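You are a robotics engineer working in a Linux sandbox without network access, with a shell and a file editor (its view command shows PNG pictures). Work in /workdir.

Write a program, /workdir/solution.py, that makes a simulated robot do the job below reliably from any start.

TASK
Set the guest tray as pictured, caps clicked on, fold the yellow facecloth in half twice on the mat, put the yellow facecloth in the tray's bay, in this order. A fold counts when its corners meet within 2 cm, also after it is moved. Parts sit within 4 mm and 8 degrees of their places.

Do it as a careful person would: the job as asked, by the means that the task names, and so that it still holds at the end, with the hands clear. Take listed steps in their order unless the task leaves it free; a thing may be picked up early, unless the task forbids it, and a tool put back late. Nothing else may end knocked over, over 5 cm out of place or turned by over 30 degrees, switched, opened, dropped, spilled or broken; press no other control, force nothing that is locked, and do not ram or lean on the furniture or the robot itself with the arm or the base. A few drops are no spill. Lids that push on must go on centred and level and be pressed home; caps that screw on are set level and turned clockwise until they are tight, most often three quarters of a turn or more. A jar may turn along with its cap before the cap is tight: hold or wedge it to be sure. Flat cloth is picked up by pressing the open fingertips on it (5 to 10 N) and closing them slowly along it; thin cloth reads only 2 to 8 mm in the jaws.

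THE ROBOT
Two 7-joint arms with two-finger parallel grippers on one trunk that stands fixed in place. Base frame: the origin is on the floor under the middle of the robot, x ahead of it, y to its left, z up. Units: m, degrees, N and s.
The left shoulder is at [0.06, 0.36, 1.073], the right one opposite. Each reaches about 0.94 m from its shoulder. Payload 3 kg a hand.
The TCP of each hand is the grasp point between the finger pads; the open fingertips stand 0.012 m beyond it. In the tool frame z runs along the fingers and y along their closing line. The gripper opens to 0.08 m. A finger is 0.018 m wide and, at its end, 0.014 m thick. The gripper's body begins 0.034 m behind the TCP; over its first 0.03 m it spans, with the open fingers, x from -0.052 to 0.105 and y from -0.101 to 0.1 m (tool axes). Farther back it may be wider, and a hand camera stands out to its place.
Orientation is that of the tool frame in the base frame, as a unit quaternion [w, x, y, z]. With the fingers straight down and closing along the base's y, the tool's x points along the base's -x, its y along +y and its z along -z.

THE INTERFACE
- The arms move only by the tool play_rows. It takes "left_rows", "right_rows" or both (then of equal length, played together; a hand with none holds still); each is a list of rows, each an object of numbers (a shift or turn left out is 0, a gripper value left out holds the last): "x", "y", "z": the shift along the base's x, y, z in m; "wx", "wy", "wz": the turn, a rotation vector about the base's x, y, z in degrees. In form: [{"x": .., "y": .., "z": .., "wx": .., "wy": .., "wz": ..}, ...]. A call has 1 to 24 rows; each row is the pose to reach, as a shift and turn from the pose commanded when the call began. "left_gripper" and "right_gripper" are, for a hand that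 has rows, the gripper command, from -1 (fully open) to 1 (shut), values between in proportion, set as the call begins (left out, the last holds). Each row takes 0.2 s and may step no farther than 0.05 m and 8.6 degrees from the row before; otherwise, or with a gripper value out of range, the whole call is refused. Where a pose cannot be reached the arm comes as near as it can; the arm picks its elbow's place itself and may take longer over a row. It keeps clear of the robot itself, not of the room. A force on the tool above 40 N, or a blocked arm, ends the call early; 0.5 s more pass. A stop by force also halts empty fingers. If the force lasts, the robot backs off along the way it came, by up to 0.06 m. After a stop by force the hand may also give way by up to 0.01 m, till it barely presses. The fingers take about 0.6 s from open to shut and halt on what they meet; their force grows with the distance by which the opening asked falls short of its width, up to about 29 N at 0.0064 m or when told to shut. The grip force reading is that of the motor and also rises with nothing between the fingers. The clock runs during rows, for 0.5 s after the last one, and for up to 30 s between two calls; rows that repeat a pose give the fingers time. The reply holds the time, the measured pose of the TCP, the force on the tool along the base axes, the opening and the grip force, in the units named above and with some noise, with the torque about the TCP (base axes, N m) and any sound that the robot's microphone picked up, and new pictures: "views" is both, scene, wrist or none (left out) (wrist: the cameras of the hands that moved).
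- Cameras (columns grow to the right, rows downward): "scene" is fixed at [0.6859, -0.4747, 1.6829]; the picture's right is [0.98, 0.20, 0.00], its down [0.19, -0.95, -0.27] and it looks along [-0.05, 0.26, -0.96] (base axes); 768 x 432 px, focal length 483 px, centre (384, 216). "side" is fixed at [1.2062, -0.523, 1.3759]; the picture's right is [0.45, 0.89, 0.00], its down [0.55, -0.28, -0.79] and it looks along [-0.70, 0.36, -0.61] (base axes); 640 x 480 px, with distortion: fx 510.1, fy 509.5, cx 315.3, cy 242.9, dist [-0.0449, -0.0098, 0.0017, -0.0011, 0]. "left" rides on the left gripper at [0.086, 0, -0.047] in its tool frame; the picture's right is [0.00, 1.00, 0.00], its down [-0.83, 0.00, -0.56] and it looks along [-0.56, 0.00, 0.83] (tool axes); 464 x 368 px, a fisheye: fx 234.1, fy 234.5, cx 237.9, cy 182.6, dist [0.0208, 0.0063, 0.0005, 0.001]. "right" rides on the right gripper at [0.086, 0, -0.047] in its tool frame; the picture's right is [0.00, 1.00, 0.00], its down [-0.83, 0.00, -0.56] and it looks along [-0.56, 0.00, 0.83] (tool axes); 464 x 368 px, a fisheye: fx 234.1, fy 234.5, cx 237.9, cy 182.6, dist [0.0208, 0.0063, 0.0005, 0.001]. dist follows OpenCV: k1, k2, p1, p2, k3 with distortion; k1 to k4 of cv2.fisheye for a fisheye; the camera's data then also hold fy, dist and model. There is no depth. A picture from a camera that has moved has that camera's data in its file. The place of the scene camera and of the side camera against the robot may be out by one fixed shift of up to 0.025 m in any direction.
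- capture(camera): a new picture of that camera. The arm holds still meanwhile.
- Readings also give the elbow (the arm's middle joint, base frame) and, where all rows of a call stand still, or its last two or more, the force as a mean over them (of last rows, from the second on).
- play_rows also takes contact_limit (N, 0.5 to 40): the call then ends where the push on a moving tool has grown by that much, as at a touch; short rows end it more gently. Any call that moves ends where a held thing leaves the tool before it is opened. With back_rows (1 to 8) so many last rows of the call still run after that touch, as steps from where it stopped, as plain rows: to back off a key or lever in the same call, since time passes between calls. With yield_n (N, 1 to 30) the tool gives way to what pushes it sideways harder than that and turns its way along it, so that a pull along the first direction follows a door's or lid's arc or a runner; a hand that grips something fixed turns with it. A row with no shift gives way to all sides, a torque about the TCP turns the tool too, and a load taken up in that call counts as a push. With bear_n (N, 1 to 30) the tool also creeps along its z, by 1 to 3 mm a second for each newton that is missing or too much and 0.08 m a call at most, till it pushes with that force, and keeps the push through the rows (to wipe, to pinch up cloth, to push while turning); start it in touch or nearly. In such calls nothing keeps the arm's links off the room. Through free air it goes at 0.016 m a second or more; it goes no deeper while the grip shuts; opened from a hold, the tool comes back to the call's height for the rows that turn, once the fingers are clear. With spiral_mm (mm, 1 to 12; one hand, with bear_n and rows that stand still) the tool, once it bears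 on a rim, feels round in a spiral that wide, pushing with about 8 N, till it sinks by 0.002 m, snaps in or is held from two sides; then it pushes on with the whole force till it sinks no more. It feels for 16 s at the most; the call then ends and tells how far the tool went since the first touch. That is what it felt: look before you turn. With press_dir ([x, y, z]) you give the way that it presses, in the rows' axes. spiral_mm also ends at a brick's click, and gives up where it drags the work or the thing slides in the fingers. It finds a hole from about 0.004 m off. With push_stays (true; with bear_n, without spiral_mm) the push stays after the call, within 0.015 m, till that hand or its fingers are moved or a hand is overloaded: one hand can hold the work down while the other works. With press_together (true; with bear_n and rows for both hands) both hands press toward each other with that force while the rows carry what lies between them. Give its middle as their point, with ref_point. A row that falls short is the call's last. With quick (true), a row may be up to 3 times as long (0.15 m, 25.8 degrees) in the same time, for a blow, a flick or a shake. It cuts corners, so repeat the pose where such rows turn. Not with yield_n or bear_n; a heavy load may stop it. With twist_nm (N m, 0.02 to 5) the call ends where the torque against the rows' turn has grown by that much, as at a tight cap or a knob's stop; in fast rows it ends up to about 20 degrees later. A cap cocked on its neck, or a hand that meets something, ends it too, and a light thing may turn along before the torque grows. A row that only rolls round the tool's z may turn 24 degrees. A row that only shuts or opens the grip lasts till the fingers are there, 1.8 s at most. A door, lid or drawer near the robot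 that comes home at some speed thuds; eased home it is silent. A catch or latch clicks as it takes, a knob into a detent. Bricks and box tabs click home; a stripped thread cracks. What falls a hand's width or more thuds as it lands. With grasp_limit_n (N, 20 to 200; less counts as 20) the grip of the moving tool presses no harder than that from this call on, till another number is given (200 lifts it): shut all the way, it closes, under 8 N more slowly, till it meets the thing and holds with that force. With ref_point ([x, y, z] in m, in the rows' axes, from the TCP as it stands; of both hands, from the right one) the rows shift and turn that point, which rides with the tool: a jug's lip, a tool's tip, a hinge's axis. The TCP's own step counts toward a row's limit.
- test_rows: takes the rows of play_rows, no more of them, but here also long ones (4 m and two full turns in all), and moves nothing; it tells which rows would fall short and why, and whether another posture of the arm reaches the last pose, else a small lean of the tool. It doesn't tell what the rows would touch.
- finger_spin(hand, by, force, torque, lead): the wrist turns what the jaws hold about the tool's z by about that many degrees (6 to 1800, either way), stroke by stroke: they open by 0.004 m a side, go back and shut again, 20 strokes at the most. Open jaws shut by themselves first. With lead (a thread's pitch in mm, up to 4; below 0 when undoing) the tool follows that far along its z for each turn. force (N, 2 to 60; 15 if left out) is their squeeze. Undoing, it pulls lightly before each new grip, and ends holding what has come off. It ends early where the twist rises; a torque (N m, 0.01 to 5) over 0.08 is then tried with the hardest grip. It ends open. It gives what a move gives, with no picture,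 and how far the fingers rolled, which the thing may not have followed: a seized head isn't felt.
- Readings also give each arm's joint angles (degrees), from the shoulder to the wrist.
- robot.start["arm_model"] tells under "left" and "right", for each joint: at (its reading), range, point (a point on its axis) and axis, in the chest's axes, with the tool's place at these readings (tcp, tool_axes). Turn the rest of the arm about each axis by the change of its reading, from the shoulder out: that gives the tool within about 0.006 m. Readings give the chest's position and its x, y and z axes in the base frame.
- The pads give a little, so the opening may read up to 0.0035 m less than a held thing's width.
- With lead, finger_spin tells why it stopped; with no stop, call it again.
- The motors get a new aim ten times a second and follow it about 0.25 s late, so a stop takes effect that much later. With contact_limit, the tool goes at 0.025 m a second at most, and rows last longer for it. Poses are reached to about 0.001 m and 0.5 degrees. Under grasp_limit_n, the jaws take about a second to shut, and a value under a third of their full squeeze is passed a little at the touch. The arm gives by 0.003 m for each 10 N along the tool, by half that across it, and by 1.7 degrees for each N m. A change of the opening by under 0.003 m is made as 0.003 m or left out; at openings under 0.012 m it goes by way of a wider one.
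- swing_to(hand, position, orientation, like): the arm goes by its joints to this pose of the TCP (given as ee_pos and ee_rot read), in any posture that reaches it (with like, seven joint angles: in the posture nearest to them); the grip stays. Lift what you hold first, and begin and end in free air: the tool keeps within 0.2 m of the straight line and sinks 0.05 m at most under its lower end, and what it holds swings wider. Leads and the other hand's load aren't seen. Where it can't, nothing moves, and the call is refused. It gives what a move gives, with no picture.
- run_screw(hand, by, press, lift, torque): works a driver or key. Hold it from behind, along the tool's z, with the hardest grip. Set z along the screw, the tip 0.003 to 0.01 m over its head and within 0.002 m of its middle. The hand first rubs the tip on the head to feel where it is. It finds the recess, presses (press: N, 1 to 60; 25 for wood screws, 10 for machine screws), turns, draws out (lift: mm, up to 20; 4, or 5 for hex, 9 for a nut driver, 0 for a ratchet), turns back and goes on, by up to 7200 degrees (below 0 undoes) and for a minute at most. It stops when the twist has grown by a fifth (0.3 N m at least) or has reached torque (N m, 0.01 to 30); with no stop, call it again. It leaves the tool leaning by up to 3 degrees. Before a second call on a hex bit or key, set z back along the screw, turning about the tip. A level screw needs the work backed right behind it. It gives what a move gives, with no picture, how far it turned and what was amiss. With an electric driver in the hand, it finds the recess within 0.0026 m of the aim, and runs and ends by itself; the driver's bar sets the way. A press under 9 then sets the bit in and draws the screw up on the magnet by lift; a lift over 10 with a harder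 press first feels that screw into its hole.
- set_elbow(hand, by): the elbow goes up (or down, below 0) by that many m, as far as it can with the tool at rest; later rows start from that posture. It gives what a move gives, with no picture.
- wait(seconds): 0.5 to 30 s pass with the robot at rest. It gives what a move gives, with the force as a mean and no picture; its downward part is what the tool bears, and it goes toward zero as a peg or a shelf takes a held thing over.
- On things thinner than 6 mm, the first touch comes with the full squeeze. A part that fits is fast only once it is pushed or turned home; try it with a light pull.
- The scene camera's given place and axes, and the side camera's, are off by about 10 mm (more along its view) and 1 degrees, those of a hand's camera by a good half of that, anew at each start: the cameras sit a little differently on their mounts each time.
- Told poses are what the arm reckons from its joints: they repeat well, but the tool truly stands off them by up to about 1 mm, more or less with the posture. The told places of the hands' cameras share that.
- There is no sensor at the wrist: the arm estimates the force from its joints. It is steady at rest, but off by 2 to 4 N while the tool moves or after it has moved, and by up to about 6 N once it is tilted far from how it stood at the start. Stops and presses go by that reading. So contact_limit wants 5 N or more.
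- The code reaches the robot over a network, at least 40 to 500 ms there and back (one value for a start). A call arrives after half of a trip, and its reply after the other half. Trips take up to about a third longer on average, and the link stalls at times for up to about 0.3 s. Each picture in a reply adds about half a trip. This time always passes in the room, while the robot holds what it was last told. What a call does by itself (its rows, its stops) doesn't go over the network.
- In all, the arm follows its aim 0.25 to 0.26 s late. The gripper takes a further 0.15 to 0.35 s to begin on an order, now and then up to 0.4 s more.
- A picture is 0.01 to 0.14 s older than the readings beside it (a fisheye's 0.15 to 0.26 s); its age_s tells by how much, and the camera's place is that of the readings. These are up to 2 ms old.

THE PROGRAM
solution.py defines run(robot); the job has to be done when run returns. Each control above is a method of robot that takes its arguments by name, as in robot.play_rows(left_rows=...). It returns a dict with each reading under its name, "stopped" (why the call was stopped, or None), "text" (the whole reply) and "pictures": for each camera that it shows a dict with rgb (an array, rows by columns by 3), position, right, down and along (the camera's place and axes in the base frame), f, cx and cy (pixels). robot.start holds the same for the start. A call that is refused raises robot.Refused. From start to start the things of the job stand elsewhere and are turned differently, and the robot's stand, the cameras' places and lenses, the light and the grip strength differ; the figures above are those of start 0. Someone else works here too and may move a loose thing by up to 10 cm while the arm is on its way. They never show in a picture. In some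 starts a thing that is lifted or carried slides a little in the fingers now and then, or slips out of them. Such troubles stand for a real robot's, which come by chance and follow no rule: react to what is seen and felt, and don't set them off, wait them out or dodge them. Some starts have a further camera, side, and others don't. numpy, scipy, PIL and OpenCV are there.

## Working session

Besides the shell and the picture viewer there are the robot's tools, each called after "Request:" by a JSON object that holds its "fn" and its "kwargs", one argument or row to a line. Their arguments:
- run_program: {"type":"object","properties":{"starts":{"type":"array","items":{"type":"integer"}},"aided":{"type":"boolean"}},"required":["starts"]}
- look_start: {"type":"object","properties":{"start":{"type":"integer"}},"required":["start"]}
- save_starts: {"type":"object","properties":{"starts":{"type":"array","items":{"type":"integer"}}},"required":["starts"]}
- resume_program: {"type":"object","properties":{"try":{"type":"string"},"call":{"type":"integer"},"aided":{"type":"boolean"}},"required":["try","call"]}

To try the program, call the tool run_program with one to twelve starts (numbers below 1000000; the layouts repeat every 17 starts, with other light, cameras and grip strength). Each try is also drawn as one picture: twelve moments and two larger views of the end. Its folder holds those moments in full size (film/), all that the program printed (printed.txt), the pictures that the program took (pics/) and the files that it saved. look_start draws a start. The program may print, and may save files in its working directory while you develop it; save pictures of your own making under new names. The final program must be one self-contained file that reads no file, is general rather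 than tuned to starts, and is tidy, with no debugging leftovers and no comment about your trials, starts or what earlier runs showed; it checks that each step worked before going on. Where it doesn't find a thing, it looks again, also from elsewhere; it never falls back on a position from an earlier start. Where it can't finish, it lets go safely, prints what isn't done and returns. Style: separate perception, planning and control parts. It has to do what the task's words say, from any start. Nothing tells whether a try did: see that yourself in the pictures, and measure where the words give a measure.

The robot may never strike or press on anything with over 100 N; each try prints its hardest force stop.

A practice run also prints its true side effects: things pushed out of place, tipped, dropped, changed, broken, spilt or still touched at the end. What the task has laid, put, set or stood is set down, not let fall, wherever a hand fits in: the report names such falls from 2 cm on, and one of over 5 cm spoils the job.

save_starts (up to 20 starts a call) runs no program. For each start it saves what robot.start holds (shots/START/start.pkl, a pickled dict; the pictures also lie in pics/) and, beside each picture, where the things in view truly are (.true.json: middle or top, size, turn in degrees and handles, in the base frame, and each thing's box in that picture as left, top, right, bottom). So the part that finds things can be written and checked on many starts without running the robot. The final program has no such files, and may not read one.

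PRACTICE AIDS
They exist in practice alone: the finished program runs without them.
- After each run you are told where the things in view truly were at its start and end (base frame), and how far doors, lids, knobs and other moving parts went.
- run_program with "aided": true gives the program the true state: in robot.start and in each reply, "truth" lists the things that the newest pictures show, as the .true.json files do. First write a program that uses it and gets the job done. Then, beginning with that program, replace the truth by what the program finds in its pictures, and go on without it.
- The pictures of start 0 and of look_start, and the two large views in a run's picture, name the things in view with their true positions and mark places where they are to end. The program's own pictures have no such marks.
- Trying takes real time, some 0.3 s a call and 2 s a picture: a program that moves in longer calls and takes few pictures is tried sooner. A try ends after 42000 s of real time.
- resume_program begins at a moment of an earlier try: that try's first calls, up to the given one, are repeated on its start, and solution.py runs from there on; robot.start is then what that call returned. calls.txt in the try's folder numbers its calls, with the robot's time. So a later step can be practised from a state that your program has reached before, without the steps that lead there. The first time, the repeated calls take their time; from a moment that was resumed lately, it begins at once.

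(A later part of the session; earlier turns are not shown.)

```bash
cd /workdir && cat src/a_base.py src/a_kit.py src/b_view.py
```

```text
"""Set the guest tray, fold the facecloth twice on the mat and lay it in the tray's bay.

Everything is reckoned in the bench frame: its origin is on the table top under the middle
of the mat, x runs toward the tray, y toward the instruction board and z up. A hand's pose
is the vector (x, y, z, yaw, pitch, roll) in metres and degrees. At yaw 0 the jaws close
along y and the hand camera looks toward +x; pitch leans the fingers toward the yaw.
"""
from dataclasses import dataclass
from functools import cached_property

import cv2
import numpy as np
from scipy import ndimage
from scipy.spatial.transform import Rotation


# ======================================================================================
# Geometry
# ======================================================================================

FINGERS_DOWN = np.diag([-1.0, 1.0, -1.0])


class Trouble(Exception):
    """A step could not be done."""


def wrap(angle, near=0.0, period=360.0):
    """The equivalent of an angle that lies nearest to another."""
    return (angle - near + period / 2) % period - period / 2 + near


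def heading(vector):
    return float(np.degrees(np.arctan2(vector[1], vector[0])))


def direction(degrees):
    return np.array([np.cos(np.radians(degrees)), np.sin(np.radians(degrees))])


def length(vector):
    return float(np.linalg.norm(vector))


def pose(xy, z, yaw, pitch=0.0, roll=0.0):
    return np.array([xy[0], xy[1], z, yaw, pitch, roll], float)


def raised(hand_pose, by):
    return hand_pose + [0, 0, by, 0, 0, 0]


def at_height(hand_pose, z):
    return raised(hand_pose, z - hand_pose[2])


def steps_between(start, goal, step=0.04, turn=7.5):
    """How many rows a straight move takes."""
    change = goal - start
    return max(1, int(np.ceil(max(length(change[:3]) / step, np.abs(change[3:]).sum() / turn))))


def line(start, goal, count):
    return [start + (goal - start) * (k + 1) / count for k in range(count)]


@dataclass
class Frame:
    """A rigid transform; calling it maps points from the frame into its parent."""
    origin: np.ndarray
    axes: np.ndarray

    @staticmethod
    def level(x, y, z, yaw):
        return Frame(np.array([x, y, z], float), Rotation.from_euler("z", yaw, degrees=True).as_matrix())

    @staticmethod
    def of_hand(hand_pose):
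        yaw, pitch, roll = hand_pose[3:]
        turn = Rotation.from_euler("ZYX", [yaw, -pitch, roll], degrees=True).as_matrix()
        return Frame(np.array(hand_pose[:3], float), turn @ FINGERS_DOWN)

    @staticmethod
    def of_step(step):
        """From a shift and a rotation vector in radians."""
        return Frame(np.array(step[:3], float), Rotation.from_rotvec(step[3:6]).as_matrix())

    def __call__(self, points):
        return np.asarray(points, float) @ self.axes.T + self.origin

    def __matmul__(self, other):
        return Frame(self(other.origin), self.axes @ other.axes)

    def inverse(self):
        return Frame(-self.origin @ self.axes, self.axes.T)

    def local(self, points):
        return (np.asarray(points, float) - self.origin) @ self.axes

    @property
    def xy(self):
        return self.origin[:2]

    @property
    def yaw(self):
        return heading(self.axes[:, 0])

    def hand_pose(self, near_yaw):
        yaw, pitch, roll = Rotation.from_matrix(self.axes @ FINGERS_DOWN).as_euler("ZYX", degrees=True)
        return np.array([*self.origin, wrap(yaw, near_yaw), -pitch, roll])


def rectangle(half_x, half_y, z, centre=(0.0, 0.0)):
    return np.array([[centre[0] + a * half_x, centre[1] + b * half_y, z]
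                     for a, b in ((1, 1), (-1, 1), (-1, -1), (1, -1))])


def circle(radius, z, centre=(0.0, 0.0), count=36):
    angles = np.linspace(0, 2 * np.pi, count, endpoint=False)
    return np.column_stack([centre[0] + radius * np.cos(angles), centre[1] + radius * np.sin(angles), np.full(count, z)])


def rounded(half_x, half_y, radius, z):
    """A rectangle with round corners."""
    quarter = np.linspace(0, 90, 5)
    return np.array([corner + [*radius * direction(90 * k + angle), 0]
                     for k, corner in enumerate(rectangle(half_x - radius, half_y - radius, z)) for angle in quarter])


def resample(loop, spacing, measure=None):
    """Evenly spaced points along a closed line; the spacing is taken on its image, if one is given."""
    measure = loop if measure is None else measure
    run = np.r_[0, np.cumsum(np.linalg.norm(np.roll(measure, -1, 0) - measure, axis=1))]
    marks = np.linspace(0, run[-1], int(np.clip(run[-1] / spacing, 12, 400)), endpoint=False)
    return np.column_stack([np.interp(marks, run, column) for column in np.vstack([loop, loop[:1]]).T])


# ======================================================================================
# The things of the job: their sizes, colours and places in the picture
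# ======================================================================================

TABLE_HEIGHT = 0.74
TABLE_END, TABLE_FRONT = -0.182, -0.208
MAT_HALF, MAT_TOP = np.array([0.148, 0.158]), 0.003

# The instruction board leans back behind the tray.
BOARD_SPAN, BOARD_FOOT, BOARD_LEAN, BOARD_LENGTH = (-0.005, 0.45), 0.184, 29.0, 0.32

# Colours are (ln R/G, ln G/B), taken against the grey of the table.
COLOURS = {"mat": (-0.19, 0.11), "wood": (0.155, 0.32), "yellow": (0.27, 0.95), "teal": (-0.85, -0.01),
           "pink": (0.46, -0.17), "cream": (0.04, 0.135), "orange": (0.55, 0.7), "blue": (-0.27, -0.38),
           "green": (-0.2, 0.27), "brown": (0.22, 0.17)}

# The tray's frame lies under the middle of its bay.
TRAY_BESIDE_MAT = np.array([0.27, 0.08])
TRAY_ENDS, TRAY_HALF_WIDTH, TRAY_FLOOR, TRAY_WALL = (-0.085, 0.255), 0.084, 0.008, 0.021
TRAY_FEET = (-0.06, 0.235)
SOCKETS = [(0.1093 + 0.04065 * k, 0.05) for k in range(4)]
DISH_FRAME, POT_RING = (0.1338, -0.0396), (0.2163, -0.0396)
TRAY_RIMS = ([resample(rectangle(0.085, TRAY_HALF_WIDTH, TRAY_WALL, (x, 0)), 0.005) for x in (0.0, 0.17)]
             + [resample(rectangle(0.0375, 0.0275, 0.0135, DISH_FRAME), 0.004), circle(0.025, 0.0185, POT_RING)]
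             + [circle(0.018, 0.026, centre) for centre in SOCKETS])


@dataclass(frozen=True, eq=False)
class Shape:
    """A kind of part. Its frame lies under its middle, with x along its longer side.

    A label hides the colour between two heights; sure is the share of outline that identifies it.
    """
    half: tuple
    height: float
    solids: tuple
    is_round: bool = False
    hollow: bool = False
    label: tuple = None
    sure: float = 0.7

    @property
    def radius(self):
        return self.half[0] if self.is_round else float(np.hypot(*self.half))

    @cached_property
    def skin(self):
        """Points all over its outside."""
        points = []
        for rings in self.solids:
            for low, high in zip(rings, rings[1:]):
                for share in np.linspace(0, 1, 2 + int((high[0, 2] - low[0, 2]) / 0.006)):
                    points.append(resample(low + share * (high - low), 0.004))
        return np.vstack(points + [resample(self.solids[-1][-1] * [0.5, 0.5, 1], 0.006)])


def turned_shape(*solids, **traits):
    rings = tuple(tuple(circle(radius, z) for radius, z in profile) for profile in solids)
    radius = max(radius for profile in solids for radius, _ in profile)
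    return Shape((radius, radius), solids[-1][-1][1], rings, is_round=True, **traits)


def block_shape(half, height, corner, bevel=0.0, **traits):
    levels = ((bevel, 0.0), (0.0, bevel), (0.0, height - bevel), (bevel, height))
    rings = tuple(rounded(half[0] - inset, half[1] - inset, corner - inset, z) for inset, z in levels)
    return Shape(half, height, (rings,), **traits)


BOTTLE = turned_shape([(0.013, 0.0), (0.015, 0.004), (0.015, 0.061), (0.009, 0.068)],
                      [(0.0075, 0.068), (0.0075, 0.08)], label=(0.02, 0.054), sure=0.45)
CAP = turned_shape([(0.012, 0.0), (0.012, 0.017)])
POT = turned_shape([(0.022, 0.0), (0.022, 0.046)], hollow=True, sure=0.45)
LID = turned_shape([(0.018, 0.0), (0.018, 0.008)], [(0.023, 0.008), (0.023, 0.018)])
DISH = block_shape((0.035, 0.025), 0.019, 0.004, hollow=True, sure=0.85)
REST = block_shape((0.031, 0.021), 0.012, 0.001)
SOAP = block_shape((0.025, 0.016), 0.018, 0.005, bevel=0.003)
DISH_RIM = resample(rounded(0.0335, 0.0235, 0.003, DISH.height), 0.003)


@dataclass(frozen=True, eq=False)
class Part:
    """A part, and its place in the tray's frame: where it stands and on which other part."""
    name: str
    shape: Shape
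    colour: str
    place: tuple
    base: "Part" = None


def kit():
    """The parts in the order of the instruction sheet."""
    colours = ("teal", "pink", "cream", "orange")
    bottles = [Part(f"{c} bottle", BOTTLE, c, (*xy, TRAY_FLOOR)) for c, xy in zip(colours, SOCKETS)]
    caps = [Part(f"{b.colour} cap", CAP, b.colour, (*b.place[:2], TRAY_FLOOR + 0.068), b) for b in bottles]
    dish = Part("soap dish", DISH, None, (*DISH_FRAME, TRAY_FLOOR))
    rest = Part("soap rest", REST, "brown", (*DISH_FRAME, TRAY_FLOOR + 0.004), dish)
    soap = Part("soap", SOAP, "green", (*DISH_FRAME, TRAY_FLOOR + 0.016), rest)
    pot = Part("cotton pot", POT, "blue", (*POT_RING, TRAY_FLOOR))
    lid = Part("pot lid", LID, "wood", (*POT_RING, TRAY_FLOOR + 0.039), pot)
    return [*bottles, *caps, dish, rest, soap, pot, lid]


KIT = kit()


# ======================================================================================
# Perception: pictures
# ======================================================================================

class View:
    """A picture with its lens, its camera's frame and the camera's idea of grey."""

    def __init__(self, picture, bench, mount=None, grey=None):
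        self.rgb = picture["rgb"]
        self.focal = np.array([picture["f"], picture.get("fy", picture["f"])])
        self.centre = np.array([picture["cx"], picture["cy"]]) - 0.5
        self.fisheye = picture.get("model") == "fisheye"
        self.dist = picture.get("dist")
        axes = Rotation.from_matrix(np.column_stack([picture[k] for k in ("right", "down", "along")]))
        self.told = Frame(np.array(picture["position"], float), axes.as_matrix())
        self.place(bench, mount)
        logs = np.log(cv2.GaussianBlur(self.rgb.astype(np.float32), (0, 0), 0.8) + 4)
        self.light = logs.mean(2)
        self.chroma = logs[..., :2] - logs[..., 1:]
        self.grey = self._commonest_bright_colour() if grey is None else grey
        self._likeness = {}

    def _commonest_bright_colour(self):
        colours = self.chroma[self.light > np.percentile(self.light, 60)][::7]
        grey = np.median(colours, axis=0)
        for radius in (0.2, 0.1, 0.05):
            near = np.linalg.norm(colours - grey, axis=1) < radius
            grey = np.median(colours[near], axis=0) if near.any() else grey
        return grey

    def place(self, bench, mount=None):
        """Put the camera into the bench frame, corrected by the error of its mount."""
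        self.frame = bench.inverse() @ self.told
        if mount is not None:
            self.frame = self.frame @ mount

    def project(self, points):
        local = self.frame.local(points)
        xy, depth = local[..., :2], local[..., 2:]
        if self.fisheye:
            radius = np.maximum(np.linalg.norm(xy, axis=-1, keepdims=True), 1e-9)
            angle = np.arctan2(radius, depth)
            xy = xy / radius * angle * np.polyval([*self.dist[::-1], 1.0], angle ** 2)
        else:
            xy = xy / np.maximum(depth, 1e-6)
            if self.dist is not None:
                square = np.minimum(np.sum(xy ** 2, axis=-1, keepdims=True), 2.0)
                xy = xy * np.polyval([self.dist[4], self.dist[1], self.dist[0], 1.0], square)
        return xy * self.focal + self.centre

    def shows(self, points, margin=3):
        pixels = self.project(points)
        inside = np.all((pixels > margin) & (pixels < np.array(self.rgb.shape[1::-1]) - 1 - margin), axis=-1)
        return inside & (np.linalg.norm(pixels - self.centre, axis=-1) < self.focal[0] * 1.05)

    def sample(self, image, pixels, outside=np.nan):
        """Values of a one-channel image at fractional pixels."""
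        return ndimage.map_coordinates(image, [pixels[..., 1], pixels[..., 0]], order=1, cval=outside)

    def likeness(self, colour):
        """How much each pixel is of that colour, from 0 to 1; shade makes no difference."""
        if colour not in self._likeness:
            wanted = np.array(COLOURS[colour], np.float32)
            size = length(wanted)
            along = (self.chroma - self.grey) @ wanted / size ** 2
            aside = (self.chroma - self.grey) @ (wanted[::-1] * [1, -1]) / size
            too_strong = np.clip(along - (1.35 if size < 0.6 else 2.0), 0, None) / 0.5
            hue = np.exp(-(aside / (0.035 + 0.2 * size)) ** 4 - too_strong ** 2)
            likeness = np.clip(along / 0.85, 0, 1) * hue * (self.light > 3.0)
            if colour == "cream":
                glare = np.clip((cv2.GaussianBlur(self.rgb.max(2), (0, 0), 0.8) - 244.0) / 8, 0, 1)
                likeness = np.maximum(likeness, glare * (self.light > 5.3))
            self._likeness[colour] = likeness.astype(np.float32)
        return self._likeness[colour]

    @cached_property
    def ridges(self):
        """Thin bright lines, such as the tops of walls."""
        return 10 * (cv2.GaussianBlur(self.light, (0, 0), 0.6) - cv2.GaussianBlur(self.light, (0, 0), 3.0))

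    @cached_property
    def white_ridges(self):
        return self.ridges * np.exp(-(np.linalg.norm(self.chroma - self.grey, axis=2) / 0.17) ** 4)


class Chart:
    """A grid of cells over a level area: rows run along y, columns along x."""

    def __init__(self, low, high, cell):
        self.low, self.cell = np.array(low, float), cell
        self.xy = np.stack(np.meshgrid(*(np.arange(a, b, cell) for a, b in zip(low, high))), axis=-1)

    def points(self, z):
        return np.dstack([self.xy, np.full(self.xy.shape[:2], z)])

    def of(self, view, image, z):
        """The image as seen from straight above, for things at that height."""
        pixels = view.project(self.points(z)).astype(np.float32)
        return cv2.remap(image.astype(np.float32), pixels[..., 0], pixels[..., 1], cv2.INTER_LINEAR)

    def stencil(self, weights, span, yaw):
        """A filter whose weights(x, y) are given in a turned frame."""
        marks = np.arange(-int(span / self.cell), int(span / self.cell) + 1) * self.cell
        x, y = np.meshgrid(marks, marks)
        c, s = direction(yaw)
        return weights(c * x + s * y, c * y - s * x).astype(np.float32)

    def matches(self, layers, span, yaws, count, apart):
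        """The best (score, xy, yaw) of laying stencils on maps; layers lists (map, weights)."""
        scores = np.array([sum(cv2.filter2D(chart, -1, self.stencil(weights, span, yaw), borderType=cv2.BORDER_CONSTANT)
                               for chart, weights in layers) for yaw in yaws])
        best, found = scores.max(0), []
        for _ in range(count):
            cell = np.unravel_index(np.argmax(best), best.shape)
            found.append((float(best[cell]), self.xy[cell], yaws[np.argmax(scores[:, cell[0], cell[1]])]))
            best[np.linalg.norm(self.xy - self.xy[cell], axis=-1) < apart] = -np.inf
        return found


def box_distance(x, y, half):
    """How far points lie outside a rectangle; negative within."""
    return np.maximum(np.abs(x) - half[0], np.abs(y) - half[1])


def contrast(inside, outside):
    """Weights that take the mean over one region less the mean over another."""
    return inside / max(inside.sum(), 1) - outside / max(outside.sum(), 1)


def trace_edge(view, image, loop, reach, ridge=False):
    """Look across a closed line for the step down from its inside to its outside, or for a ridge.

    Returns the line's points, its outward normals in the picture, the pixels of the steps and
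    whether there is a clear one.
    """
    pixels = view.project(loop)
    tangent = np.roll(pixels, -1, 0) - np.roll(pixels, 1, 0)
    normals = tangent[:, ::-1] * [1, -1] / np.maximum(np.linalg.norm(tangent, axis=1, keepdims=True), 1e-9)
    normals *= np.sign(np.sum((pixels - pixels.mean(0)) * normals))
    offsets = np.arange(-reach - 1.5, reach + 1.51, 0.5)
    profiles = view.sample(image, pixels[:, None] + normals[:, None] * offsets[:, None])
    slopes = np.nan_to_num(profiles[:, 2:-2] if ridge else profiles[:, :-4] - profiles[:, 4:])
    best = np.argmax(slopes[:, 1:-1], axis=1) + 1
    before, peak, after = (slopes[np.arange(len(loop)), best + k] for k in (-1, 0, 1))
    shift = offsets[best + 2] + 0.25 * (before - after) / np.minimum(before - 2 * peak + after, -1e-9)
    clear = (peak >= before) & (peak >= after) & (peak > 0.22)
    return loop, normals, pixels + normals * np.where(clear, shift, 0)[:, None], clear


def fit_edges(trace, project, spread, reaches, slack=0.0):
    """Fit parameters so that a model's lines fall on the edges in the pictures.

    trace(parameters, reach) gives what trace_edge does for each picture, and
    project(parameters, k, points) the pixels of those points in picture k. The parameters start
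    from zero and are held there loosely by spread. Blur may swell or shrink an outline by up to
    slack pixels. Returns the parameters and the share of the lines that fits.
    """
    spread = np.array(spread, float)
    free = np.flatnonzero(spread)
    values, swell = np.zeros(len(spread)), 0.0
    for reach in reaches:
        traced = trace(values, reach)
        clear = np.concatenate([entry[3] for entry in traced])

        def misses(trial):
            return np.concatenate([np.sum((project(trial, k, points) - edges) * normals, axis=1)
                                   for k, (points, normals, edges, _) in enumerate(traced)])

        miss = misses(values)
        slopes = np.column_stack([(misses(values + 1e-3 * step) - miss) / 1e-3 for step in np.diag(spread)[free]])
        change = np.zeros(len(free))
        for _ in range(8):
            left = miss + slopes @ change
            trust = clear / (1 + ((left + swell) / (0.35 * reach)) ** 2)
            swell = np.clip(-trust @ left / (trust.sum() + 5), -slack, slack)
            system = slopes.T @ (slopes * trust[:, None]) + np.eye(len(free))
            change = -np.linalg.solve(system, slopes.T @ (trust * (miss + swell)) + values[free] / spread[free])
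        values[free] += change * spread[free]
    return values, float(np.sum(clear & (np.abs(misses(values) + swell) < 1.2)) / max(len(clear), 1))
```

```bash
cd /workdir && cat src/c_find.py
```

```text
# ======================================================================================
# Perception: the mat, the tray and the parts
# ======================================================================================

ON_TABLE = (0.01, 0.01, 0, 0, 0, 0.2)
IN_JAWS = (0.001, 0.001, 0.005, 0.1, 0.1, 0.02)
SHOWS_ABOVE = {BOTTLE: 0.05, CAP: 0.004, POT: 0.015, LID: 0.007, DISH: 0.0, REST: 0.011, SOAP: 0.004}
SHARE_IN_PLACE = {BOTTLE: 0.5, CAP: 0.5, POT: 0.4, LID: 0.18, DISH: 0.45, REST: 0.4, SOAP: 0.5}
BENCH_CHART = Chart((TABLE_END, TABLE_FRONT - 0.02), (0.68, 0.2), 0.002)
MAT_CHART = Chart((-0.28, -0.28), (0.4, 0.24), 0.006)


def find_bench(views):
    """Roughly where the mat lies with the tray beside it, from pictures placed in the base frame."""
    chart = Chart((0.0, -0.8), (1.3, 0.8), 0.01)
    green, wood = (np.max([chart.of(view, view.likeness(colour), TABLE_HEIGHT) for view in views], axis=0)
                   for colour in ("mat", "wood"))
    tray_middle = TRAY_BESIDE_MAT + [np.mean(TRAY_ENDS), 0]

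    def mat_weights(x, y):
        distance = box_distance(x, y, MAT_HALF)
        return contrast((distance < 0) & (distance > -0.07), (distance > 0) & (distance < 0.04))

    def tray_weights(x, y):
        distance = box_distance(x - tray_middle[0], y - tray_middle[1], (0.17, TRAY_HALF_WIDTH))
        return contrast(distance < 0, (distance > 0) & (distance < 0.03))

    layers = [(green, mat_weights), (wood, tray_weights)]
    score, xy, yaw = chart.matches(layers, 0.6, np.arange(-180, 180, 3), 1, 0.1)[0]
    return Frame.level(*xy, TABLE_HEIGHT, yaw) if score > 0.6 else None


def calibrate(views, bench, reaches, mount=None):
    """Fit the mat's place and the hand camera's mount to pictures of the mat's edge."""
    mount = mount or Frame.of_step(np.zeros(6))
    edge = resample(rectangle(*MAT_HALF, MAT_TOP), 0.004)

    def frames(values):
        return bench @ Frame.level(values[0], values[1], 0, values[2]), mount @ Frame.of_step(values[3:])

    def trace(values, reach):
        for view in views:
            view.place(*frames(values))
        return [trace_edge(view, view.likeness("mat"), edge, reach) for view in views]

    def project(values, k, points):
        views[k].place(*frames(values))
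        return views[k].project(points)

    values, _ = fit_edges(trace, project, (0.03, 0.03, 3, 0.01, 0.01, 0.02, 0.02, 0.02, 0.02), reaches)
    shares = [clear[view.shows(edge)].mean() for view, (*_, clear) in zip(views, trace(values, 1.5))]
    return *frames(values), float(np.mean(shares))


def fit_lines(view, image, lines, frame, spread, reaches, ridge=False):
    """Fit a thing's frame to one picture; lines(frame) lists its closed lines and which points count."""
    def trace(values, reach):
        placed = frame @ Frame.of_step(values)
        pieces = []
        for loop, counts in lines(placed):
            _, *traced = trace_edge(view, image, placed(loop), reach, ridge)
            pieces.append([column[counts] for column in (loop, *traced)])
        return [[np.concatenate(column) for column in zip(*pieces)]]

    values, share = fit_edges(trace, lambda trial, _, points: view.project((frame @ Frame.of_step(trial))(points)),
                              spread, reaches, 0.0 if ridge else 1.1)
    return frame @ Frame.of_step(values), share


def outlines(view, shape, frame, above=-1.0):
    """The outline of a shape in a picture, in the shape's own frame, and where it shows the shape's colour."""
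    hulls = []
    for rings in shape.solids:
        points = np.vstack(rings)
        pixels = view.project(frame(points)).astype(np.float32)
        order = cv2.convexHull(pixels, returnPoints=False).ravel()
        hulls.append((resample(points[order], 2.0, pixels[order]), pixels[order]))
    lines = []
    for loop, own in hulls:
        counts = loop[:, 2] > above
        if shape.label:
            counts &= (loop[:, 2] < shape.label[0]) | (loop[:, 2] > shape.label[1])
        for other in (hull for _, hull in hulls if hull is not own):
            counts &= [cv2.pointPolygonTest(other, tuple(pixel), True) < -1 for pixel in view.project(frame(loop))]
        lines.append((loop, counts))
    return lines


def fit_part(view, part, frame, spread=ON_TABLE, reaches=(6, 3, 2), above=-1.0):
    """Refine where a part is. Returns its frame and the share of its outline that fits."""
    if part.shape is DISH:
        rim = [(DISH_RIM, np.ones(len(DISH_RIM), bool))]
        return fit_lines(view, view.white_ridges, lambda _: rim, frame, spread, reaches, ridge=True)
    if part.shape.is_round:
        spread = (*spread[:5], 0)
    return fit_lines(view, view.likeness(part.colour), lambda placed: outlines(view, part.shape, placed, above),
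                     frame, spread, reaches)


def search_part(view, part, support):
    """Places in a picture where the part may stand, as (share that fits, frame), the best first.

    support(xy) is the height of what it would stand on.
    """
    shape = part.shape
    image = view.likeness(part.colour) if part.colour else np.clip(view.white_ridges, 0, 1)

    def weights(x, y):
        distance = np.hypot(x, y) - shape.radius if shape.is_round else box_distance(x, y, shape.half)
        band = (distance > 0.002) & (distance < 0.008)
        if shape.hollow:
            return contrast((distance < 0) & (distance > -0.004), band | (np.abs(distance + 0.009) < 0.003))
        return contrast(distance < 0, band)

    chart = BENCH_CHART.of(view, image, 0.062 if shape is BOTTLE else shape.height)
    yaws = [0] if shape.is_round else np.arange(0, 180, 10)
    found = []
    for score, xy, yaw in BENCH_CHART.matches([(chart, weights)], shape.radius + 0.012, yaws, 3, shape.half[1]):
        if score > 0.15:
            frame, share = fit_part(view, part, Frame.level(*xy, support(xy), yaw))
            found.append((share, frame))
    return sorted(found, key=lambda entry: -entry[0])


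def fit_tray(view, frame, hidden=None):
    """Refine where the tray is. Returns its frame and the share of its rims in sight that fits."""
    def in_sight(points):
        return view.shows(points) & (hidden is None or view.sample(hidden, view.project(points), 1) == 0)

    return fit_lines(view, view.ridges, lambda placed: [(rim, in_sight(placed(rim))) for rim in TRAY_RIMS],
                     frame, (0.01, 0.01, 0, 0, 0, 0.05), (5, 3, 2), ridge=True)


def search_tray(view, support):
    """The tray's likeliest frame in a picture that shows most of it, and the share that fits."""
    chart = Chart((-0.35, -0.25), (0.75, 0.3), 0.003)

    def rims(x, y):
        walls = np.abs(box_distance(np.abs(x) - 0.085, y, (0.085, TRAY_HALF_WIDTH))) < 0.003
        return contrast(walls, np.zeros_like(walls))

    def body(x, y):
        distance = box_distance(x, y, (0.172, TRAY_HALF_WIDTH))
        return contrast(distance < 0, (distance > 0.004) & (distance < 0.02))

    wood = view.likeness("wood")
    layers = [(chart.of(view, wood, TRAY_WALL), body), (chart.of(view, np.clip(view.ridges, 0, 1) * wood, TRAY_WALL), rims)]
    fits = []
    for _, middle, yaw in chart.matches(layers, 0.22, np.arange(-40, 41, 2), 2, 0.02):
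        xy = middle - 0.085 * direction(yaw)
        fits.append(fit_tray(view, Frame.level(*xy, support(middle), yaw)))
    return max(fits, key=lambda fit: fit[1])


def silhouette(view, points):
    """The pixels that the hull of these points covers."""
    mask = np.zeros(view.light.shape, np.uint8)
    cv2.fillConvexPoly(mask, cv2.convexHull(np.round(view.project(points)).astype(np.int32)), 1)
    return mask


def cloth_mask(view):
    """The pixels of the cloth, with its white stripes."""
    yellow = (view.likeness("yellow") > 0.82).astype(np.uint8)
    count, labels, stats, _ = cv2.connectedComponentsWithStats(cv2.morphologyEx(yellow, cv2.MORPH_CLOSE, disc(9)))
    return labels == 1 + np.argmax(stats[1:, cv2.CC_STAT_AREA]) if count > 1 else labels > 0


def disc(radius):
    return cv2.getStructuringElement(cv2.MORPH_ELLIPSE, (2 * radius + 1,) * 2)


class Scene:
    """What is known of the bench: the tray, the loose and the placed parts, and what else is in the way."""

    def __init__(self):
        self.tray = None
        self.loose = {}
        self.placed = {}
        self.cloth = np.zeros((0, 3))
        self.clutter = np.zeros((0, 3))

    @staticmethod
    def ground(xy):
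        return MAT_TOP if box_distance(*xy, MAT_HALF) < 0 else 0.0

    def over_tray(self, xy, margin=0.0):
        x, y, _ = self.tray.local([*xy, 0])
        return box_distance(x - np.mean(TRAY_ENDS), y, (0.17, TRAY_HALF_WIDTH)) < margin

    def support(self, xy):
        return TRAY_FLOOR - self.tray.local([*xy, 0])[2] if self.over_tray(xy) else self.ground(xy)

    def place_of(self, part):
        """Where a part belongs: in its holder, or squarely on the part that bears it."""
        if part.base in self.placed:
            return self.tray @ self.placed[part.base] @ Frame.level(0, 0, part.place[2] - part.base.place[2], 0)
        return self.tray @ Frame.level(*part.place, 0)

    def frames(self):
        return {**self.loose, **{part: self.tray @ frame for part, frame in self.placed.items()}}

    def expect_tray(self, xy, yaw):
        """Stand the tray on its feet there; with one end on the mat it slopes a little."""
        near, far = (self.ground(xy + x * direction(yaw)) for x in TRAY_FEET)
        slope = (far - near) / (TRAY_FEET[1] - TRAY_FEET[0])
        self.tray = Frame.level(*xy, near - slope * TRAY_FEET[0], yaw) @ Frame.of_step([0, 0, 0, 0, -slope, 0])

    def see_tray(self, view, search=True):
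        """Update the tray from a picture; tells whether it was found."""
        hidden = np.zeros(view.light.shape, np.uint8)
        for part, frame in self.frames().items():
            hidden |= silhouette(view, frame(part.shape.skin)) * (part in self.placed)
        frame, share = fit_tray(view, self.tray, hidden) if self.tray else (None, 0.0)
        if share < 0.55 and search:
            frame, share = search_tray(view, self.ground)
        if share >= (0.55 if search else 0.4):
            self.expect_tray(frame.xy, frame.yaw)
        return share >= (0.55 if search else 0.4)

    def see_placed(self, view, part, limit):
        """Update a part that should stand within that distance of its place; tells whether it does."""
        place = self.place_of(part)
        frame, share = fit_part(view, part, place, above=SHOWS_ABOVE[part.shape])
        error = place.inverse() @ frame
        NOTE('see_placed', part.name, share, error.xy, error.yaw)
        there = share >= SHARE_IN_PLACE[part.shape] and length(error.xy) < limit and abs(error.yaw) < 6
        if there:
            self.placed[part] = self.tray.inverse() @ frame
        return there

    def see_cloth(self, view):
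        """Update the area that the cloth covers; tells whether it was found."""
        xy = MAT_CHART.xy[MAT_CHART.of(view, cloth_mask(view), 0.015) > 0.5]
        self.cloth = np.column_stack([xy, np.full(len(xy), 0.05)])
        return len(xy) * MAT_CHART.cell ** 2 > 0.008

    def _is_other_part(self, view, part, frame):
        """Whether a match lies on a taller part that is known to be there."""
        middle = tuple(view.project(frame([0, 0, part.shape.height])))
        return any(cv2.pointPolygonTest(cv2.convexHull(view.project(place(other.shape.skin)).astype(np.float32)),
                                        middle, False) > 0
                   for other, place in self.frames().items()
                   if other is not part and other.shape.height > 1.5 * part.shape.height and other.colour == part.colour)

    def _find(self, view, part):
        """The part's best match in a picture, as (share that fits, frame), or None."""
        if part in self.loose and view.shows(self.loose[part].origin):
            frame, share = fit_part(view, part, self.loose[part])
            if share >= part.shape.sure and length(frame.xy - self.loose[part].xy) < 0.008:
                return share, frame
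        matches = [(share, frame) for share, frame in search_part(view, part, self.support)
                   if share >= part.shape.sure and not self._is_other_part(view, part, frame)]
        return matches[0] if matches else None

    def survey(self, views):
        """Find all parts that are not placed anew, each from the picture that shows it best."""
        self.loose = {}
        for part in KIT:
            matches = [(share - 0.5 * length(frame.xy - view.frame.xy), frame) for view in views
                       if part not in self.placed and (match := self._find(view, part)) for share, frame in [match]]
            if matches:
                self.loose[part] = max(matches, key=lambda match: match[0])[1]
        self.clutter = np.vstack([self._clutter(view, views) for view in views])

    def see_part(self, view, wanted):
        """Update one part from a close picture, and any other that has plainly moved. Tells whether it was found."""
        for part in [part for part in self.loose if part is not wanted]:
            match = self._find(view, part)
            if match and match[0] > max(0.85, part.shape.sure) and length(match[1].xy - self.loose[part].xy) > 0.008:
                self.loose[part] = match[1]
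        match = self._find(view, wanted)
        if match:
            self.loose[wanted] = match[1]
        return match is not None

    def _clutter(self, view, views):
        """Points on the edges of unknown things, for the cells that this picture sees most steeply."""
        known = silhouette(view, self.tray(np.vstack(TRAY_RIMS + [TRAY_RIMS[k] * [1, 1, 0] for k in (0, 1)])))
        for part, frame in self.loose.items():
            known |= silhouette(view, frame(part.shape.skin))
        smooth = cv2.GaussianBlur(view.light, (0, 0), 0.8)
        edges = np.hypot(cv2.Sobel(smooth, -1, 1, 0), cv2.Sobel(smooth, -1, 0, 1)) > 0.42
        chart = BENCH_CHART.of(view, edges & (cv2.dilate(known, disc(6)) == 0), 0.015) > 0.5
        chart = cv2.morphologyEx(cv2.morphologyEx(chart.astype(np.uint8), cv2.MORPH_CLOSE, disc(6)), cv2.MORPH_OPEN, disc(3))
        xy = BENCH_CHART.xy[chart > 0]
        steepest = np.argmin([np.linalg.norm(xy - other.frame.xy, axis=1) for other in views], axis=0) == views.index(view)
        xy = xy[steepest & (xy[:, 0] > MAT_HALF[0] + 0.03) & (xy[:, 1] > TABLE_FRONT + 0.015) & (xy[:, 1] < 0.16)]
        return np.vstack([np.column_stack([xy[::3], np.full(len(xy[::3]), z)]) for z in (0.008, 0.022)])
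```

```bash
cd /workdir && cat src/e_plan.py src/f_rig.py
```

```text
# ======================================================================================
# Planning: reach, clearance and grasps
# ======================================================================================

FINGERTIP = 0.012
CAMERA_IN_HAND, CAMERA_ALONG = np.array([0.086, 0.0, -0.047]), np.array([-0.563, 0.0, 0.826])
WRIST_BEHIND, WRIST_ASIDE, WRIST_RADIUS = 0.207, 0.088, 0.07
CRAMPED_STRETCH, LEAST_STRETCH, EASY_STRETCH, FULL_STRETCH = 0.25, 0.38, 0.71, 0.7185
WRIST_TURN = (-100.0, 198.0)
HANDED = {"left": -1, "right": 1}
LANE_EDGE = -0.018
BOARD = np.array([[x, BOARD_FOOT + s * np.sin(np.radians(BOARD_LEAN)), s * np.cos(np.radians(BOARD_LEAN))]
                  for x in np.linspace(*BOARD_SPAN, 24) for s in np.linspace(0, BOARD_LENGTH, 33)])


def viewpoint(xy, height, yaw, pitch):
    """The hand pose whose camera looks at a spot on the table from that height."""
    axes = Frame.of_hand(pose((0, 0), 0, yaw, pitch)).axes
    along = axes @ CAMERA_ALONG
    position = np.array([*xy, 0]) + along * height / along[2] - axes @ CAMERA_IN_HAND
    return pose(position, position[2], yaw, pitch)


@dataclass
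class Arm:
    """Where an arm can take its hand."""
    shoulder: np.ndarray
    side: str = "right"

    def outward(self, point):
        return heading(point[:2] - self.shoulder[:2])

    def wrist(self, hand_pose):
        hand = Frame.of_hand(hand_pose)
        toward = hand.local(self.shoulder)[:2]
        return hand([*toward * WRIST_ASIDE / length(toward), -WRIST_BEHIND])

    def bulk(self, hand_pose):
        """Points round the hand's body and its wrist."""
        body = [resample(rectangle(0.08, 0.101, z, (0.028, 0)), 0.03) for z in (-0.034, -0.07, -0.11)]
        return np.vstack([Frame.of_hand(hand_pose)(np.vstack(body)), self.wrist(hand_pose) + circle(WRIST_RADIUS, 0, count=12)])

    def stretch(self, hand_pose):
        return length(self.wrist(hand_pose) - self.shoulder)

    def wound(self, hand_pose):
        """The same pose with its yaw in the wrist's range, or None if the wrist cannot turn there."""
        low, high = sorted(HANDED[self.side] * np.array(WRIST_TURN))
        turn = wrap(hand_pose[3] - self.outward(hand_pose), (low + high) / 2)
        if not low <= turn <= high:
            return None
        return np.array([*hand_pose[:3], self.outward(hand_pose) + turn, *hand_pose[4:]])

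    def looking_at(self, xy, height, turn, pitch):
        """A viewpoint with the hand turned by that much from outward, or less if that would cramp the arm."""
        for turn in np.linspace(turn, 0, 10):
            hand_pose = viewpoint(xy, height, self.outward(np.array(xy)) + turn, pitch)
            if self.stretch(hand_pose) > LEAST_STRETCH:
                break
        return self.within_reach(hand_pose)

    def eased(self, hand_pose):
        """The pose, leaning toward the shoulder or away from it if the arm would be cramped or stretched."""
        way = direction(self.outward(hand_pose) - hand_pose[3])
        lean = np.array([0, 0, 0, 0, *way]) * (-1 if self.stretch(hand_pose) < LEAST_STRETCH else 1)
        for degrees in range(0, 40, 2):
            if CRAMPED_STRETCH < self.stretch(hand_pose + degrees * lean) < EASY_STRETCH - 0.02:
                break
        return hand_pose + degrees * lean

    def within_reach(self, hand_pose):
        """The pose, drawn in toward the shoulder if the arm is too short for it."""
        inward = pose(-0.005 * direction(self.outward(hand_pose)), 0, 0)
        while self.stretch(hand_pose) > FULL_STRETCH:
            hand_pose = hand_pose + inward
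        return hand_pose


def hand_boxes(opening):
    """The hand as boxes (low corner, high corner) in the tool frame, with y folded over."""
    gap = opening / 2
    return np.array([[[-0.009, gap, -0.004], [0.009, gap + 0.014, FINGERTIP]],
                     [[-0.01, gap, -0.012], [0.01, gap + 0.02, -0.004]],
                     [[-0.01, gap, -0.034], [0.01, gap + 0.027, -0.012]],
                     [[-0.052, 0.0, -0.11], [0.105, 0.101, -0.034]],
                     [[-0.06, 0.0, -0.26], [0.06, 0.06, -0.11]]])


def clearance(arm, hand_pose, opening, points):
    """The gap between the hand or wrist and the nearest of the points; negative where they overlap."""
    if not len(points):
        return np.inf
    local = Frame.of_hand(hand_pose).local(points)
    local[:, 1] = np.abs(local[:, 1])
    boxes = hand_boxes(opening)[:, :, None]
    hand = np.maximum(boxes[:, 0] - local, local - boxes[:, 1]).max(axis=2).min()
    return min(hand, np.linalg.norm(points - arm.wrist(hand_pose), axis=1).min() - WRIST_RADIUS)


def lowest_points(hand_pose):
    """How far the fingertips and the hand's body reach below the TCP."""
    down = -Frame.of_hand(hand_pose).axes[2]
    boxes = hand_boxes(0.0) * down
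    return boxes.max(axis=1).sum(axis=1)[[0, 3]]


def fixtures(scene):
    return np.vstack([BOARD, scene.tray(np.vstack(TRAY_RIMS)), scene.clutter])


def obstacles(scene, without=()):
    parts = [frame(part.shape.skin) for part, frame in scene.frames().items() if part not in without]
    return np.vstack([fixtures(scene), *parts])


@dataclass(frozen=True)
class Grasp:
    """A way to hold a part: the hand's pose in the part's frame, and the jaws' opening and final width.

    A fitting grasp leaves the part free to go into its place in the tray.
    """
    pose: np.ndarray
    opening: float
    width: float
    fitting: bool
    cost: float = 0.0
    skew: float = 0.0

    def on(self, frame):
        return np.array([*frame(self.pose[:3]), frame.yaw + self.pose[3] + self.skew, *self.pose[4:]])

    def held(self):
        """The part's frame in the tool frame."""
        return Frame.of_hand(self.pose).inverse()


GRIP_HEIGHT = {BOTTLE: 0.055, CAP: 0.0165, POT: 0.036, LID: 0.017, DISH: 0.0245, REST: 0.0185, SOAP: 0.0185}


def upright_grasps(shape):
    """Grasps from straight above, as (spot, height, yaw, width, margins of the opening, fitting)."""
    height = GRIP_HEIGHT[shape]
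    if shape.is_round:
        return [((0, 0), height, yaw, 2 * shape.radius, (0.022, 0.012), True) for yaw in range(0, 360, 15)]
    long, short = shape.half
    grasps = []
    for turn in (0, 180):
        grasps.append(((0, 0), height, 90 + turn, 2 * long, (0.016, 0.009), True))
        grasps.append(((0, 0), 0.0155, 90 + turn, 2 * long, (0.016, 0.009), False))
        for x in (0.0, 0.012 - long, long - 0.012):
            grasps.append(((x, 0), 0.0155, turn, 2 * short, (0.022, 0.009), False))
            if shape.hollow:
                grasps += [((0.75 * x, side * (short - 0.0015)), 0.018, turn, 0.003, (0.01,), False) for side in (-1, 1)]
    return grasps


def grasps_of(shape):
    """All grasps of a shape: also leaning ones, which reach farther, and skewed ones, which turn it as they shut."""
    grasps = []
    for spot, height, yaw, width, margins, fitting in upright_grasps(shape):
        for pitch in (0, -15, -25, -35, -45, 15):
            leaning = pose(spot, height, yaw, pitch)
            leaning[2] = max(height, lowest_points(leaning)[0] + 0.0015)
            if leaning[2] < lowest_points(leaning)[1] + 0.004:
                continue
            cost = abs(pitch) / 15 + 40 * length(spot)
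            grasps += [Grasp(leaning, min(width + margin, 0.08), width, fitting and not pitch, cost + 0.7 * k)
                       for k, margin in enumerate(margins)]
            if shape is REST and pitch < 0:
                grasps += [Grasp(leaning, min(width + 0.03, 0.08), width, False, cost + 3, skew) for skew in (-18, 18)]
    return grasps


GRASPS = {shape: grasps_of(shape) for shape in GRIP_HEIGHT}


@dataclass
class Move:
    """Take a part with a grasp and put it at a frame: into its place, or aside."""
    part: Part
    grasp: Grasp
    goal: Frame
    final: bool


class Planner:
    """Chooses grasps, places to put things and routes for one arm."""

    def __init__(self, scene, arm):
        self.scene, self.arm = scene, arm

    def strain(self, hand_pose, opening, points, least=0.0015):
        """The cost of a hand pose: higher when it is tight or stretched, infinite when it will not do."""
        hand_pose = self.arm.wound(hand_pose)
        if hand_pose is None or not CRAMPED_STRETCH - 0.02 < (stretch := self.arm.stretch(hand_pose)) < FULL_STRETCH:
            return np.inf
        gap = clearance(self.arm, hand_pose, opening, points)
        if gap < least:
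            return np.inf
        turn = abs(hand_pose[3] - self.arm.outward(hand_pose) - 45)
        return 200 * max(0.009 - gap, 0) + 400 * max(stretch - EASY_STRETCH, 0) + turn / 150

    def _best_goal(self, part, grasp, goals, points, least):
        costs = [self.strain(Grasp(grasp.pose, 0, 0, False).on(goal), grasp.width + 0.007, points, least) for goal in goals]
        return min(costs), goals[int(np.argmin(costs))]

    def _picks(self, part, grasps, points):
        """The grasps that can be made where the part stands, the easiest first."""
        costs = [(grasp.cost + self.strain(grasp.on(self.scene.loose[part]), grasp.opening, points), k)
                 for k, grasp in enumerate(grasps)]
        return [(cost, grasps[k]) for cost, k in sorted(costs) if np.isfinite(cost)]

    def into_place(self, part):
        """Moves that take the part straight to its place, the easiest first."""
        points = obstacles(self.scene, [part])
        around_place = obstacles(self.scene, [part, part.base, part.base and part.base.base])
        place = self.scene.place_of(part)
        goals = [place @ Frame.level(0, 0, 0, yaw) for yaw in (range(0, 360, 15) if part.shape.is_round else (0, 180))]
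        moves = []
        for cost, grasp in self._picks(part, [grasp for grasp in GRASPS[part.shape] if grasp.fitting], points)[:6]:
            extra, goal = self._best_goal(part, grasp, goals, around_place, -0.001)
            if np.isfinite(extra):
                moves.append((cost + extra, Move(part, grasp, goal, True)))
        return [move for _, move in sorted(moves, key=lambda entry: entry[0])]

    def free_spots(self, part, keep_out=lambda xy: False):
        """Spots on the table with room all round, the nearest to the part first."""
        points = np.vstack([obstacles(self.scene, [part])[len(BOARD):], self.scene.cloth])[::3, :2]
        spots = [xy for xy in Chart((0.2, TABLE_FRONT + 0.07), (0.5, 0.1), 0.02).xy.reshape(-1, 2)
                 if not self.scene.over_tray(xy, 0.03) and not keep_out(xy)
                 and self.arm.stretch(pose(xy, 0.02, 0)) < EASY_STRETCH - 0.04]
        room = [np.linalg.norm(points - xy, axis=1).min() - part.shape.radius for xy in spots]
        costs = [length(xy - self.scene.loose[part].xy) + 6 * max(0.055 - gap, 0) for xy, gap in zip(spots, room)]
        return [spots[k] for k in np.argsort(costs) if room[k] > 0.012]

    def aside(self, part, keep_out=lambda xy: False):
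        """Moves that put the part on a free spot in easy reach."""
        points = obstacles(self.scene, [part])
        spots = self.free_spots(part, keep_out)[:40:2]
        moves = []
        for _, grasp in self._picks(part, GRASPS[part.shape], points)[:4]:
            yaw = self.scene.loose[part].yaw
            yaws = [yaw + turn for turn in (0, -30, 30)] if part.shape.is_round else [wrap(0, yaw, 180), wrap(90, yaw, 180)]
            for xy in spots:
                cost, goal = self._best_goal(part, grasp, [Frame.level(*xy, 0, yaw) for yaw in yaws], points, 0.006)
                if np.isfinite(cost):
                    moves.append(Move(part, grasp, goal, False))
                    break
        return moves

    def unblock(self, part):
        """Moves that put aside another part which is in the way of taking this one."""
        others = {other: frame(other.shape.skin) for other, frame in self.scene.loose.items() if other is not part}
        choices = []
        for cost, grasp in self._picks(part, GRASPS[part.shape], obstacles(self.scene, self.scene.loose))[:40]:
            hand_pose = grasp.on(self.scene.loose[part])
            blockers = [other for other, skin in others.items() if clearance(self.arm, hand_pose, grasp.opening, skin) < 0.002]
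            choices.append((cost + 4 * len(blockers), blockers))
        near = self.scene.loose[part].xy
        for _, blockers in sorted(choices, key=lambda choice: choice[0]):
            for other in blockers:
                if moves := self.aside(other, lambda xy: length(xy - near) < 0.16 or abs(xy[1] - near[1]) < 0.09):
                    return moves
        return []

    def route(self, start, goal, opening, load=None):
        """A way up, across and down, no higher than the hand and its load (part, frame in the tool) need."""
        part, held = load or (None, None)
        points = np.vstack([obstacles(self.scene, [part]), self.scene.cloth])
        for height in np.arange(max(start[2], goal[2]), 0.5, 0.008):
            first, last = at_height(start, height), at_height(goal, height)
            way = [self.arm.within_reach(step) for step in line(first, last, steps_between(first, last))]
            closely = [step for a, b in zip([first] + way, way) for step in line(a, b, 3)]
            if all(self._passes(step, opening, points, part, held) for step in closely):
                break
        return [first] * bool(height > start[2]) + way + [goal] * bool(height > goal[2])

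    def _passes(self, hand_pose, opening, points, part, held):
        if part is not None:
            skin = Frame.of_hand(hand_pose)(held(part.shape.skin))
            middle = skin[:, :2].mean(0)
            near = np.linalg.norm(points[:, :2] - middle, axis=1) < np.linalg.norm(skin[:, :2] - middle, axis=1).max() + 0.008
            if near.any() and points[near, 2].max() > skin[:, 2].min() - 0.004:
                return False
        return clearance(self.arm, hand_pose, opening, points) > 0.004

    def parking(self, cloth):
        """Where to take a heap with that footprint, and where to leave it clear of the tray's lane."""
        middle = cloth.mean(0)
        yaw = wrap(heading(np.linalg.svd(cloth - middle, full_matrices=False)[2][0]), 0, 180)
        local = Frame.level(*middle, 0, yaw).local(np.column_stack([cloth, 0 * cloth[:, 0]]))
        waist = np.array([0, np.median(local[np.abs(local[:, 0]) < 0.02, 1]), 0])
        parts = np.array([frame.xy for frame in self.scene.loose.values()] + [[1.0, 0.0]])

        def cost(goal):
            xy = goal(local - waist)[:, :2]
            crowding = max(0.05 - np.linalg.norm(xy[:, None] - parts, axis=2).min(), 0)
            return (3 * max(xy[:, 1].max() - LANE_EDGE + 0.02, 0) + 3 * crowding + max(TABLE_FRONT - xy[:, 1].min(), 0)
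                    + max(TABLE_END - xy[:, 0].min(), 0) + 0.1 * length(goal.xy - [-0.02, -0.1]))

        goals = [Frame.level(x, y, 0, turn) for x in np.arange(-0.08, 0.01, 0.01) for y in np.arange(-0.14, -0.07, 0.01)
                 for turn in range(-20, 21, 5)]
        return Frame.level(*middle, 0, yaw) @ Frame.level(*waist, 0), min(goals, key=cost)


# ======================================================================================
# Control: the arms
# ======================================================================================

FULL_OPENING = 0.08
ROWS_PER_CALL = 20


class Rig:
    """Both arms and the cameras, addressed in the bench frame."""

    def __init__(self, robot):
        self.robot = robot
        self.reading = robot.start
        self.bench = Frame.level(0, 0, 0, 0)
        self.mounts, self.greys = {}, {}
        self._aims = {}

    def shoulder(self, side):
        chest = Frame(np.array(self.reading["chest position"]), np.array(self.reading["chest axes"]).T)
        return self.bench.local(chest(self.robot.start["arm_model"][side]["point"][0]))

    def frame(self, side):
        w, x, y, z = self.reading[side + "_ee_rot"]
        axes = Rotation.from_quat([x, y, z, w]).as_matrix()
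        return self.bench.inverse() @ Frame(np.array(self.reading[side + "_ee_pos"]), axes)

    def pose(self, side):
        """The measured pose, its yaw unwound as far as the wrist is."""
        frame = self.frame(side)
        outward = heading(frame.origin - self.shoulder(side))
        return frame.hand_pose(outward - HANDED[side] * self.reading[side + "_joint angles"][6])

    def width(self, side):
        return self.reading[side + "_gripper_width"]

    def force(self, side):
        return np.array(self.reading[side + "_force"]) @ self.bench.axes

    def look(self, camera):
        picture = self.robot.capture(camera=camera)["pictures"][camera]
        return View(picture, self.bench, self.mounts.get(camera), self.greys.get(camera))

    def _aim(self, side):
        """The frame that the hand was last told to take, in the bench frame."""
        return self.bench.inverse() @ self._aims[side] if side in self._aims else self.frame(side)

    def _rows(self, side, poses):
        rows, first = [], self._aim(side)
        for goal in map(Frame.of_hand, poses):
            turn = Rotation.from_matrix(goal.axes @ first.axes.T).as_rotvec(degrees=True)
            values = [*self.bench.axes @ (goal.origin - first.origin), *self.bench.axes @ turn]
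            rows.append(dict(zip(("x", "y", "z", "wx", "wy", "wz"), map(float, values))))
        return rows

    def _call(self, paths, **arguments):
        """One call of rows; a hand that ends far from its aim is reckoned from where it stands."""
        self.reading = self.robot.play_rows(**{side + "_rows": self._rows(side, path) for side, path in paths.items()}, **arguments)
        stopped = self.reading["stopped"] or ("out of reach" if "out of reach" in self.reading["text"] else None)
        for side, path in paths.items():
            aim = Frame.of_hand(path[-1])
            miss = aim.inverse() @ self.frame(side)
            MISS(side, self.frame(side).origin - aim.origin, np.degrees(Rotation.from_matrix(miss.axes).as_rotvec()))
            self._aims[side] = self.bench @ aim
            if stopped or length(miss.origin) > 0.0025 or Rotation.from_matrix(miss.axes).magnitude() > 0.025:
                del self._aims[side]
        return stopped

    def can(self, routes):
        """Whether the hands named can go through these poses together."""
        try:
            return "fall short" not in self.robot.test_rows(**{side + "_rows": self._rows(side, route) for side, route in routes.items()})["text"]
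        except self.robot.Refused as refusal:
            NOTE("refused", refusal)
            return False

    def play(self, paths, openings=None, **options):
        """Run a list of poses for each hand named, one pose a row. Returns why it stopped, or None."""
        count = len(next(iter(paths.values())))
        size = int(np.ceil(count / np.ceil(count / ROWS_PER_CALL)))
        grips = {side + "_gripper": float(np.clip(1 - 2 * opening / FULL_OPENING, -1, 1)) for side, opening in (openings or {}).items()}
        for first in range(0, count, size):
            if stopped := self._call({side: path[first:first + size] for side, path in paths.items()}, **grips, **options):
                return stopped
        return None

    def move_both(self, routes, openings=None, step=0.04, hold=0, **options):
        """Take each hand named along straight legs through its poses, all in step."""
        now = {side: self.pose(side) for side in routes}
        paths = {side: [] for side in routes}
        for leg in zip(*routes.values()):
            count = max(steps_between(now[side], goal, step) for side, goal in zip(routes, leg))
            for side, goal in zip(routes, leg):
                paths[side] += line(now[side], goal, count)
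                now[side] = goal
        return self.play({side: path + [path[-1]] * hold for side, path in paths.items()}, openings, **options)

    def move(self, side, *route, opening=None, **options):
        return self.move_both({side: route}, None if opening is None else {side: opening}, **options)

    def stay(self, sides, rows, opening=None, **options):
        """Hold the pose for some rows, to work the fingers or to press."""
        openings = None if opening is None else {side: opening for side in sides}
        return self.play({side: [self._aim(side).hand_pose(0)] * rows for side in sides}, openings, **options)

    def grip(self, sides, opening=0.0, **options):
        """Work the fingers and wait until they have come to rest."""
        self.stay(sides, 5, opening, **options)
        for _ in range(3):
            before = [self.width(side) for side in sides]
            if all(abs(width - opening) < 0.002 and opening for width in before):
                break
            self.stay(sides, 1, **options)
            if np.allclose([self.width(side) for side in sides], before, atol=0.0005):
                break

    def heard(self, sound):
        return any(sound in entry for entry in self.reading["text"].splitlines() if entry.startswith("heard"))

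    def is_twisted(self, side):
        """Whether the arm has drifted out of its natural, elbow-up posture."""
        joints = self.reading[side + "_joint angles"]
        return abs(joints[2]) > 55 or abs(joints[4]) > 120

    def untwist(self, side):
        """Rise into free air and swing back to the natural posture."""
        now = self.pose(side)
        self.move(side, at_height(now, max(now[2], 0.2)))
        outward = heading(now[:2] - self.shoulder(side)[:2])
        yaw = wrap(now[3], outward + HANDED[side] * 50)
        goal = self.bench @ Frame.of_hand(pose(self.shoulder(side)[:2] + 0.55 * direction(outward), 0.25, yaw))
        x, y, z, w = Rotation.from_matrix(goal.axes).as_quat()
        like = [HANDED[side] * wrap(outward + self.bench.yaw), 10, 0, 120, 0, 50, HANDED[side] * (outward - yaw)]
        try:
            self.reading = self.robot.swing_to(hand=side, position=goal.origin.tolist(), orientation=[w, x, y, z], like=like)
            self._aims.pop(side, None)
        except self.robot.Refused as refusal:
            NOTE("refused", refusal)
```

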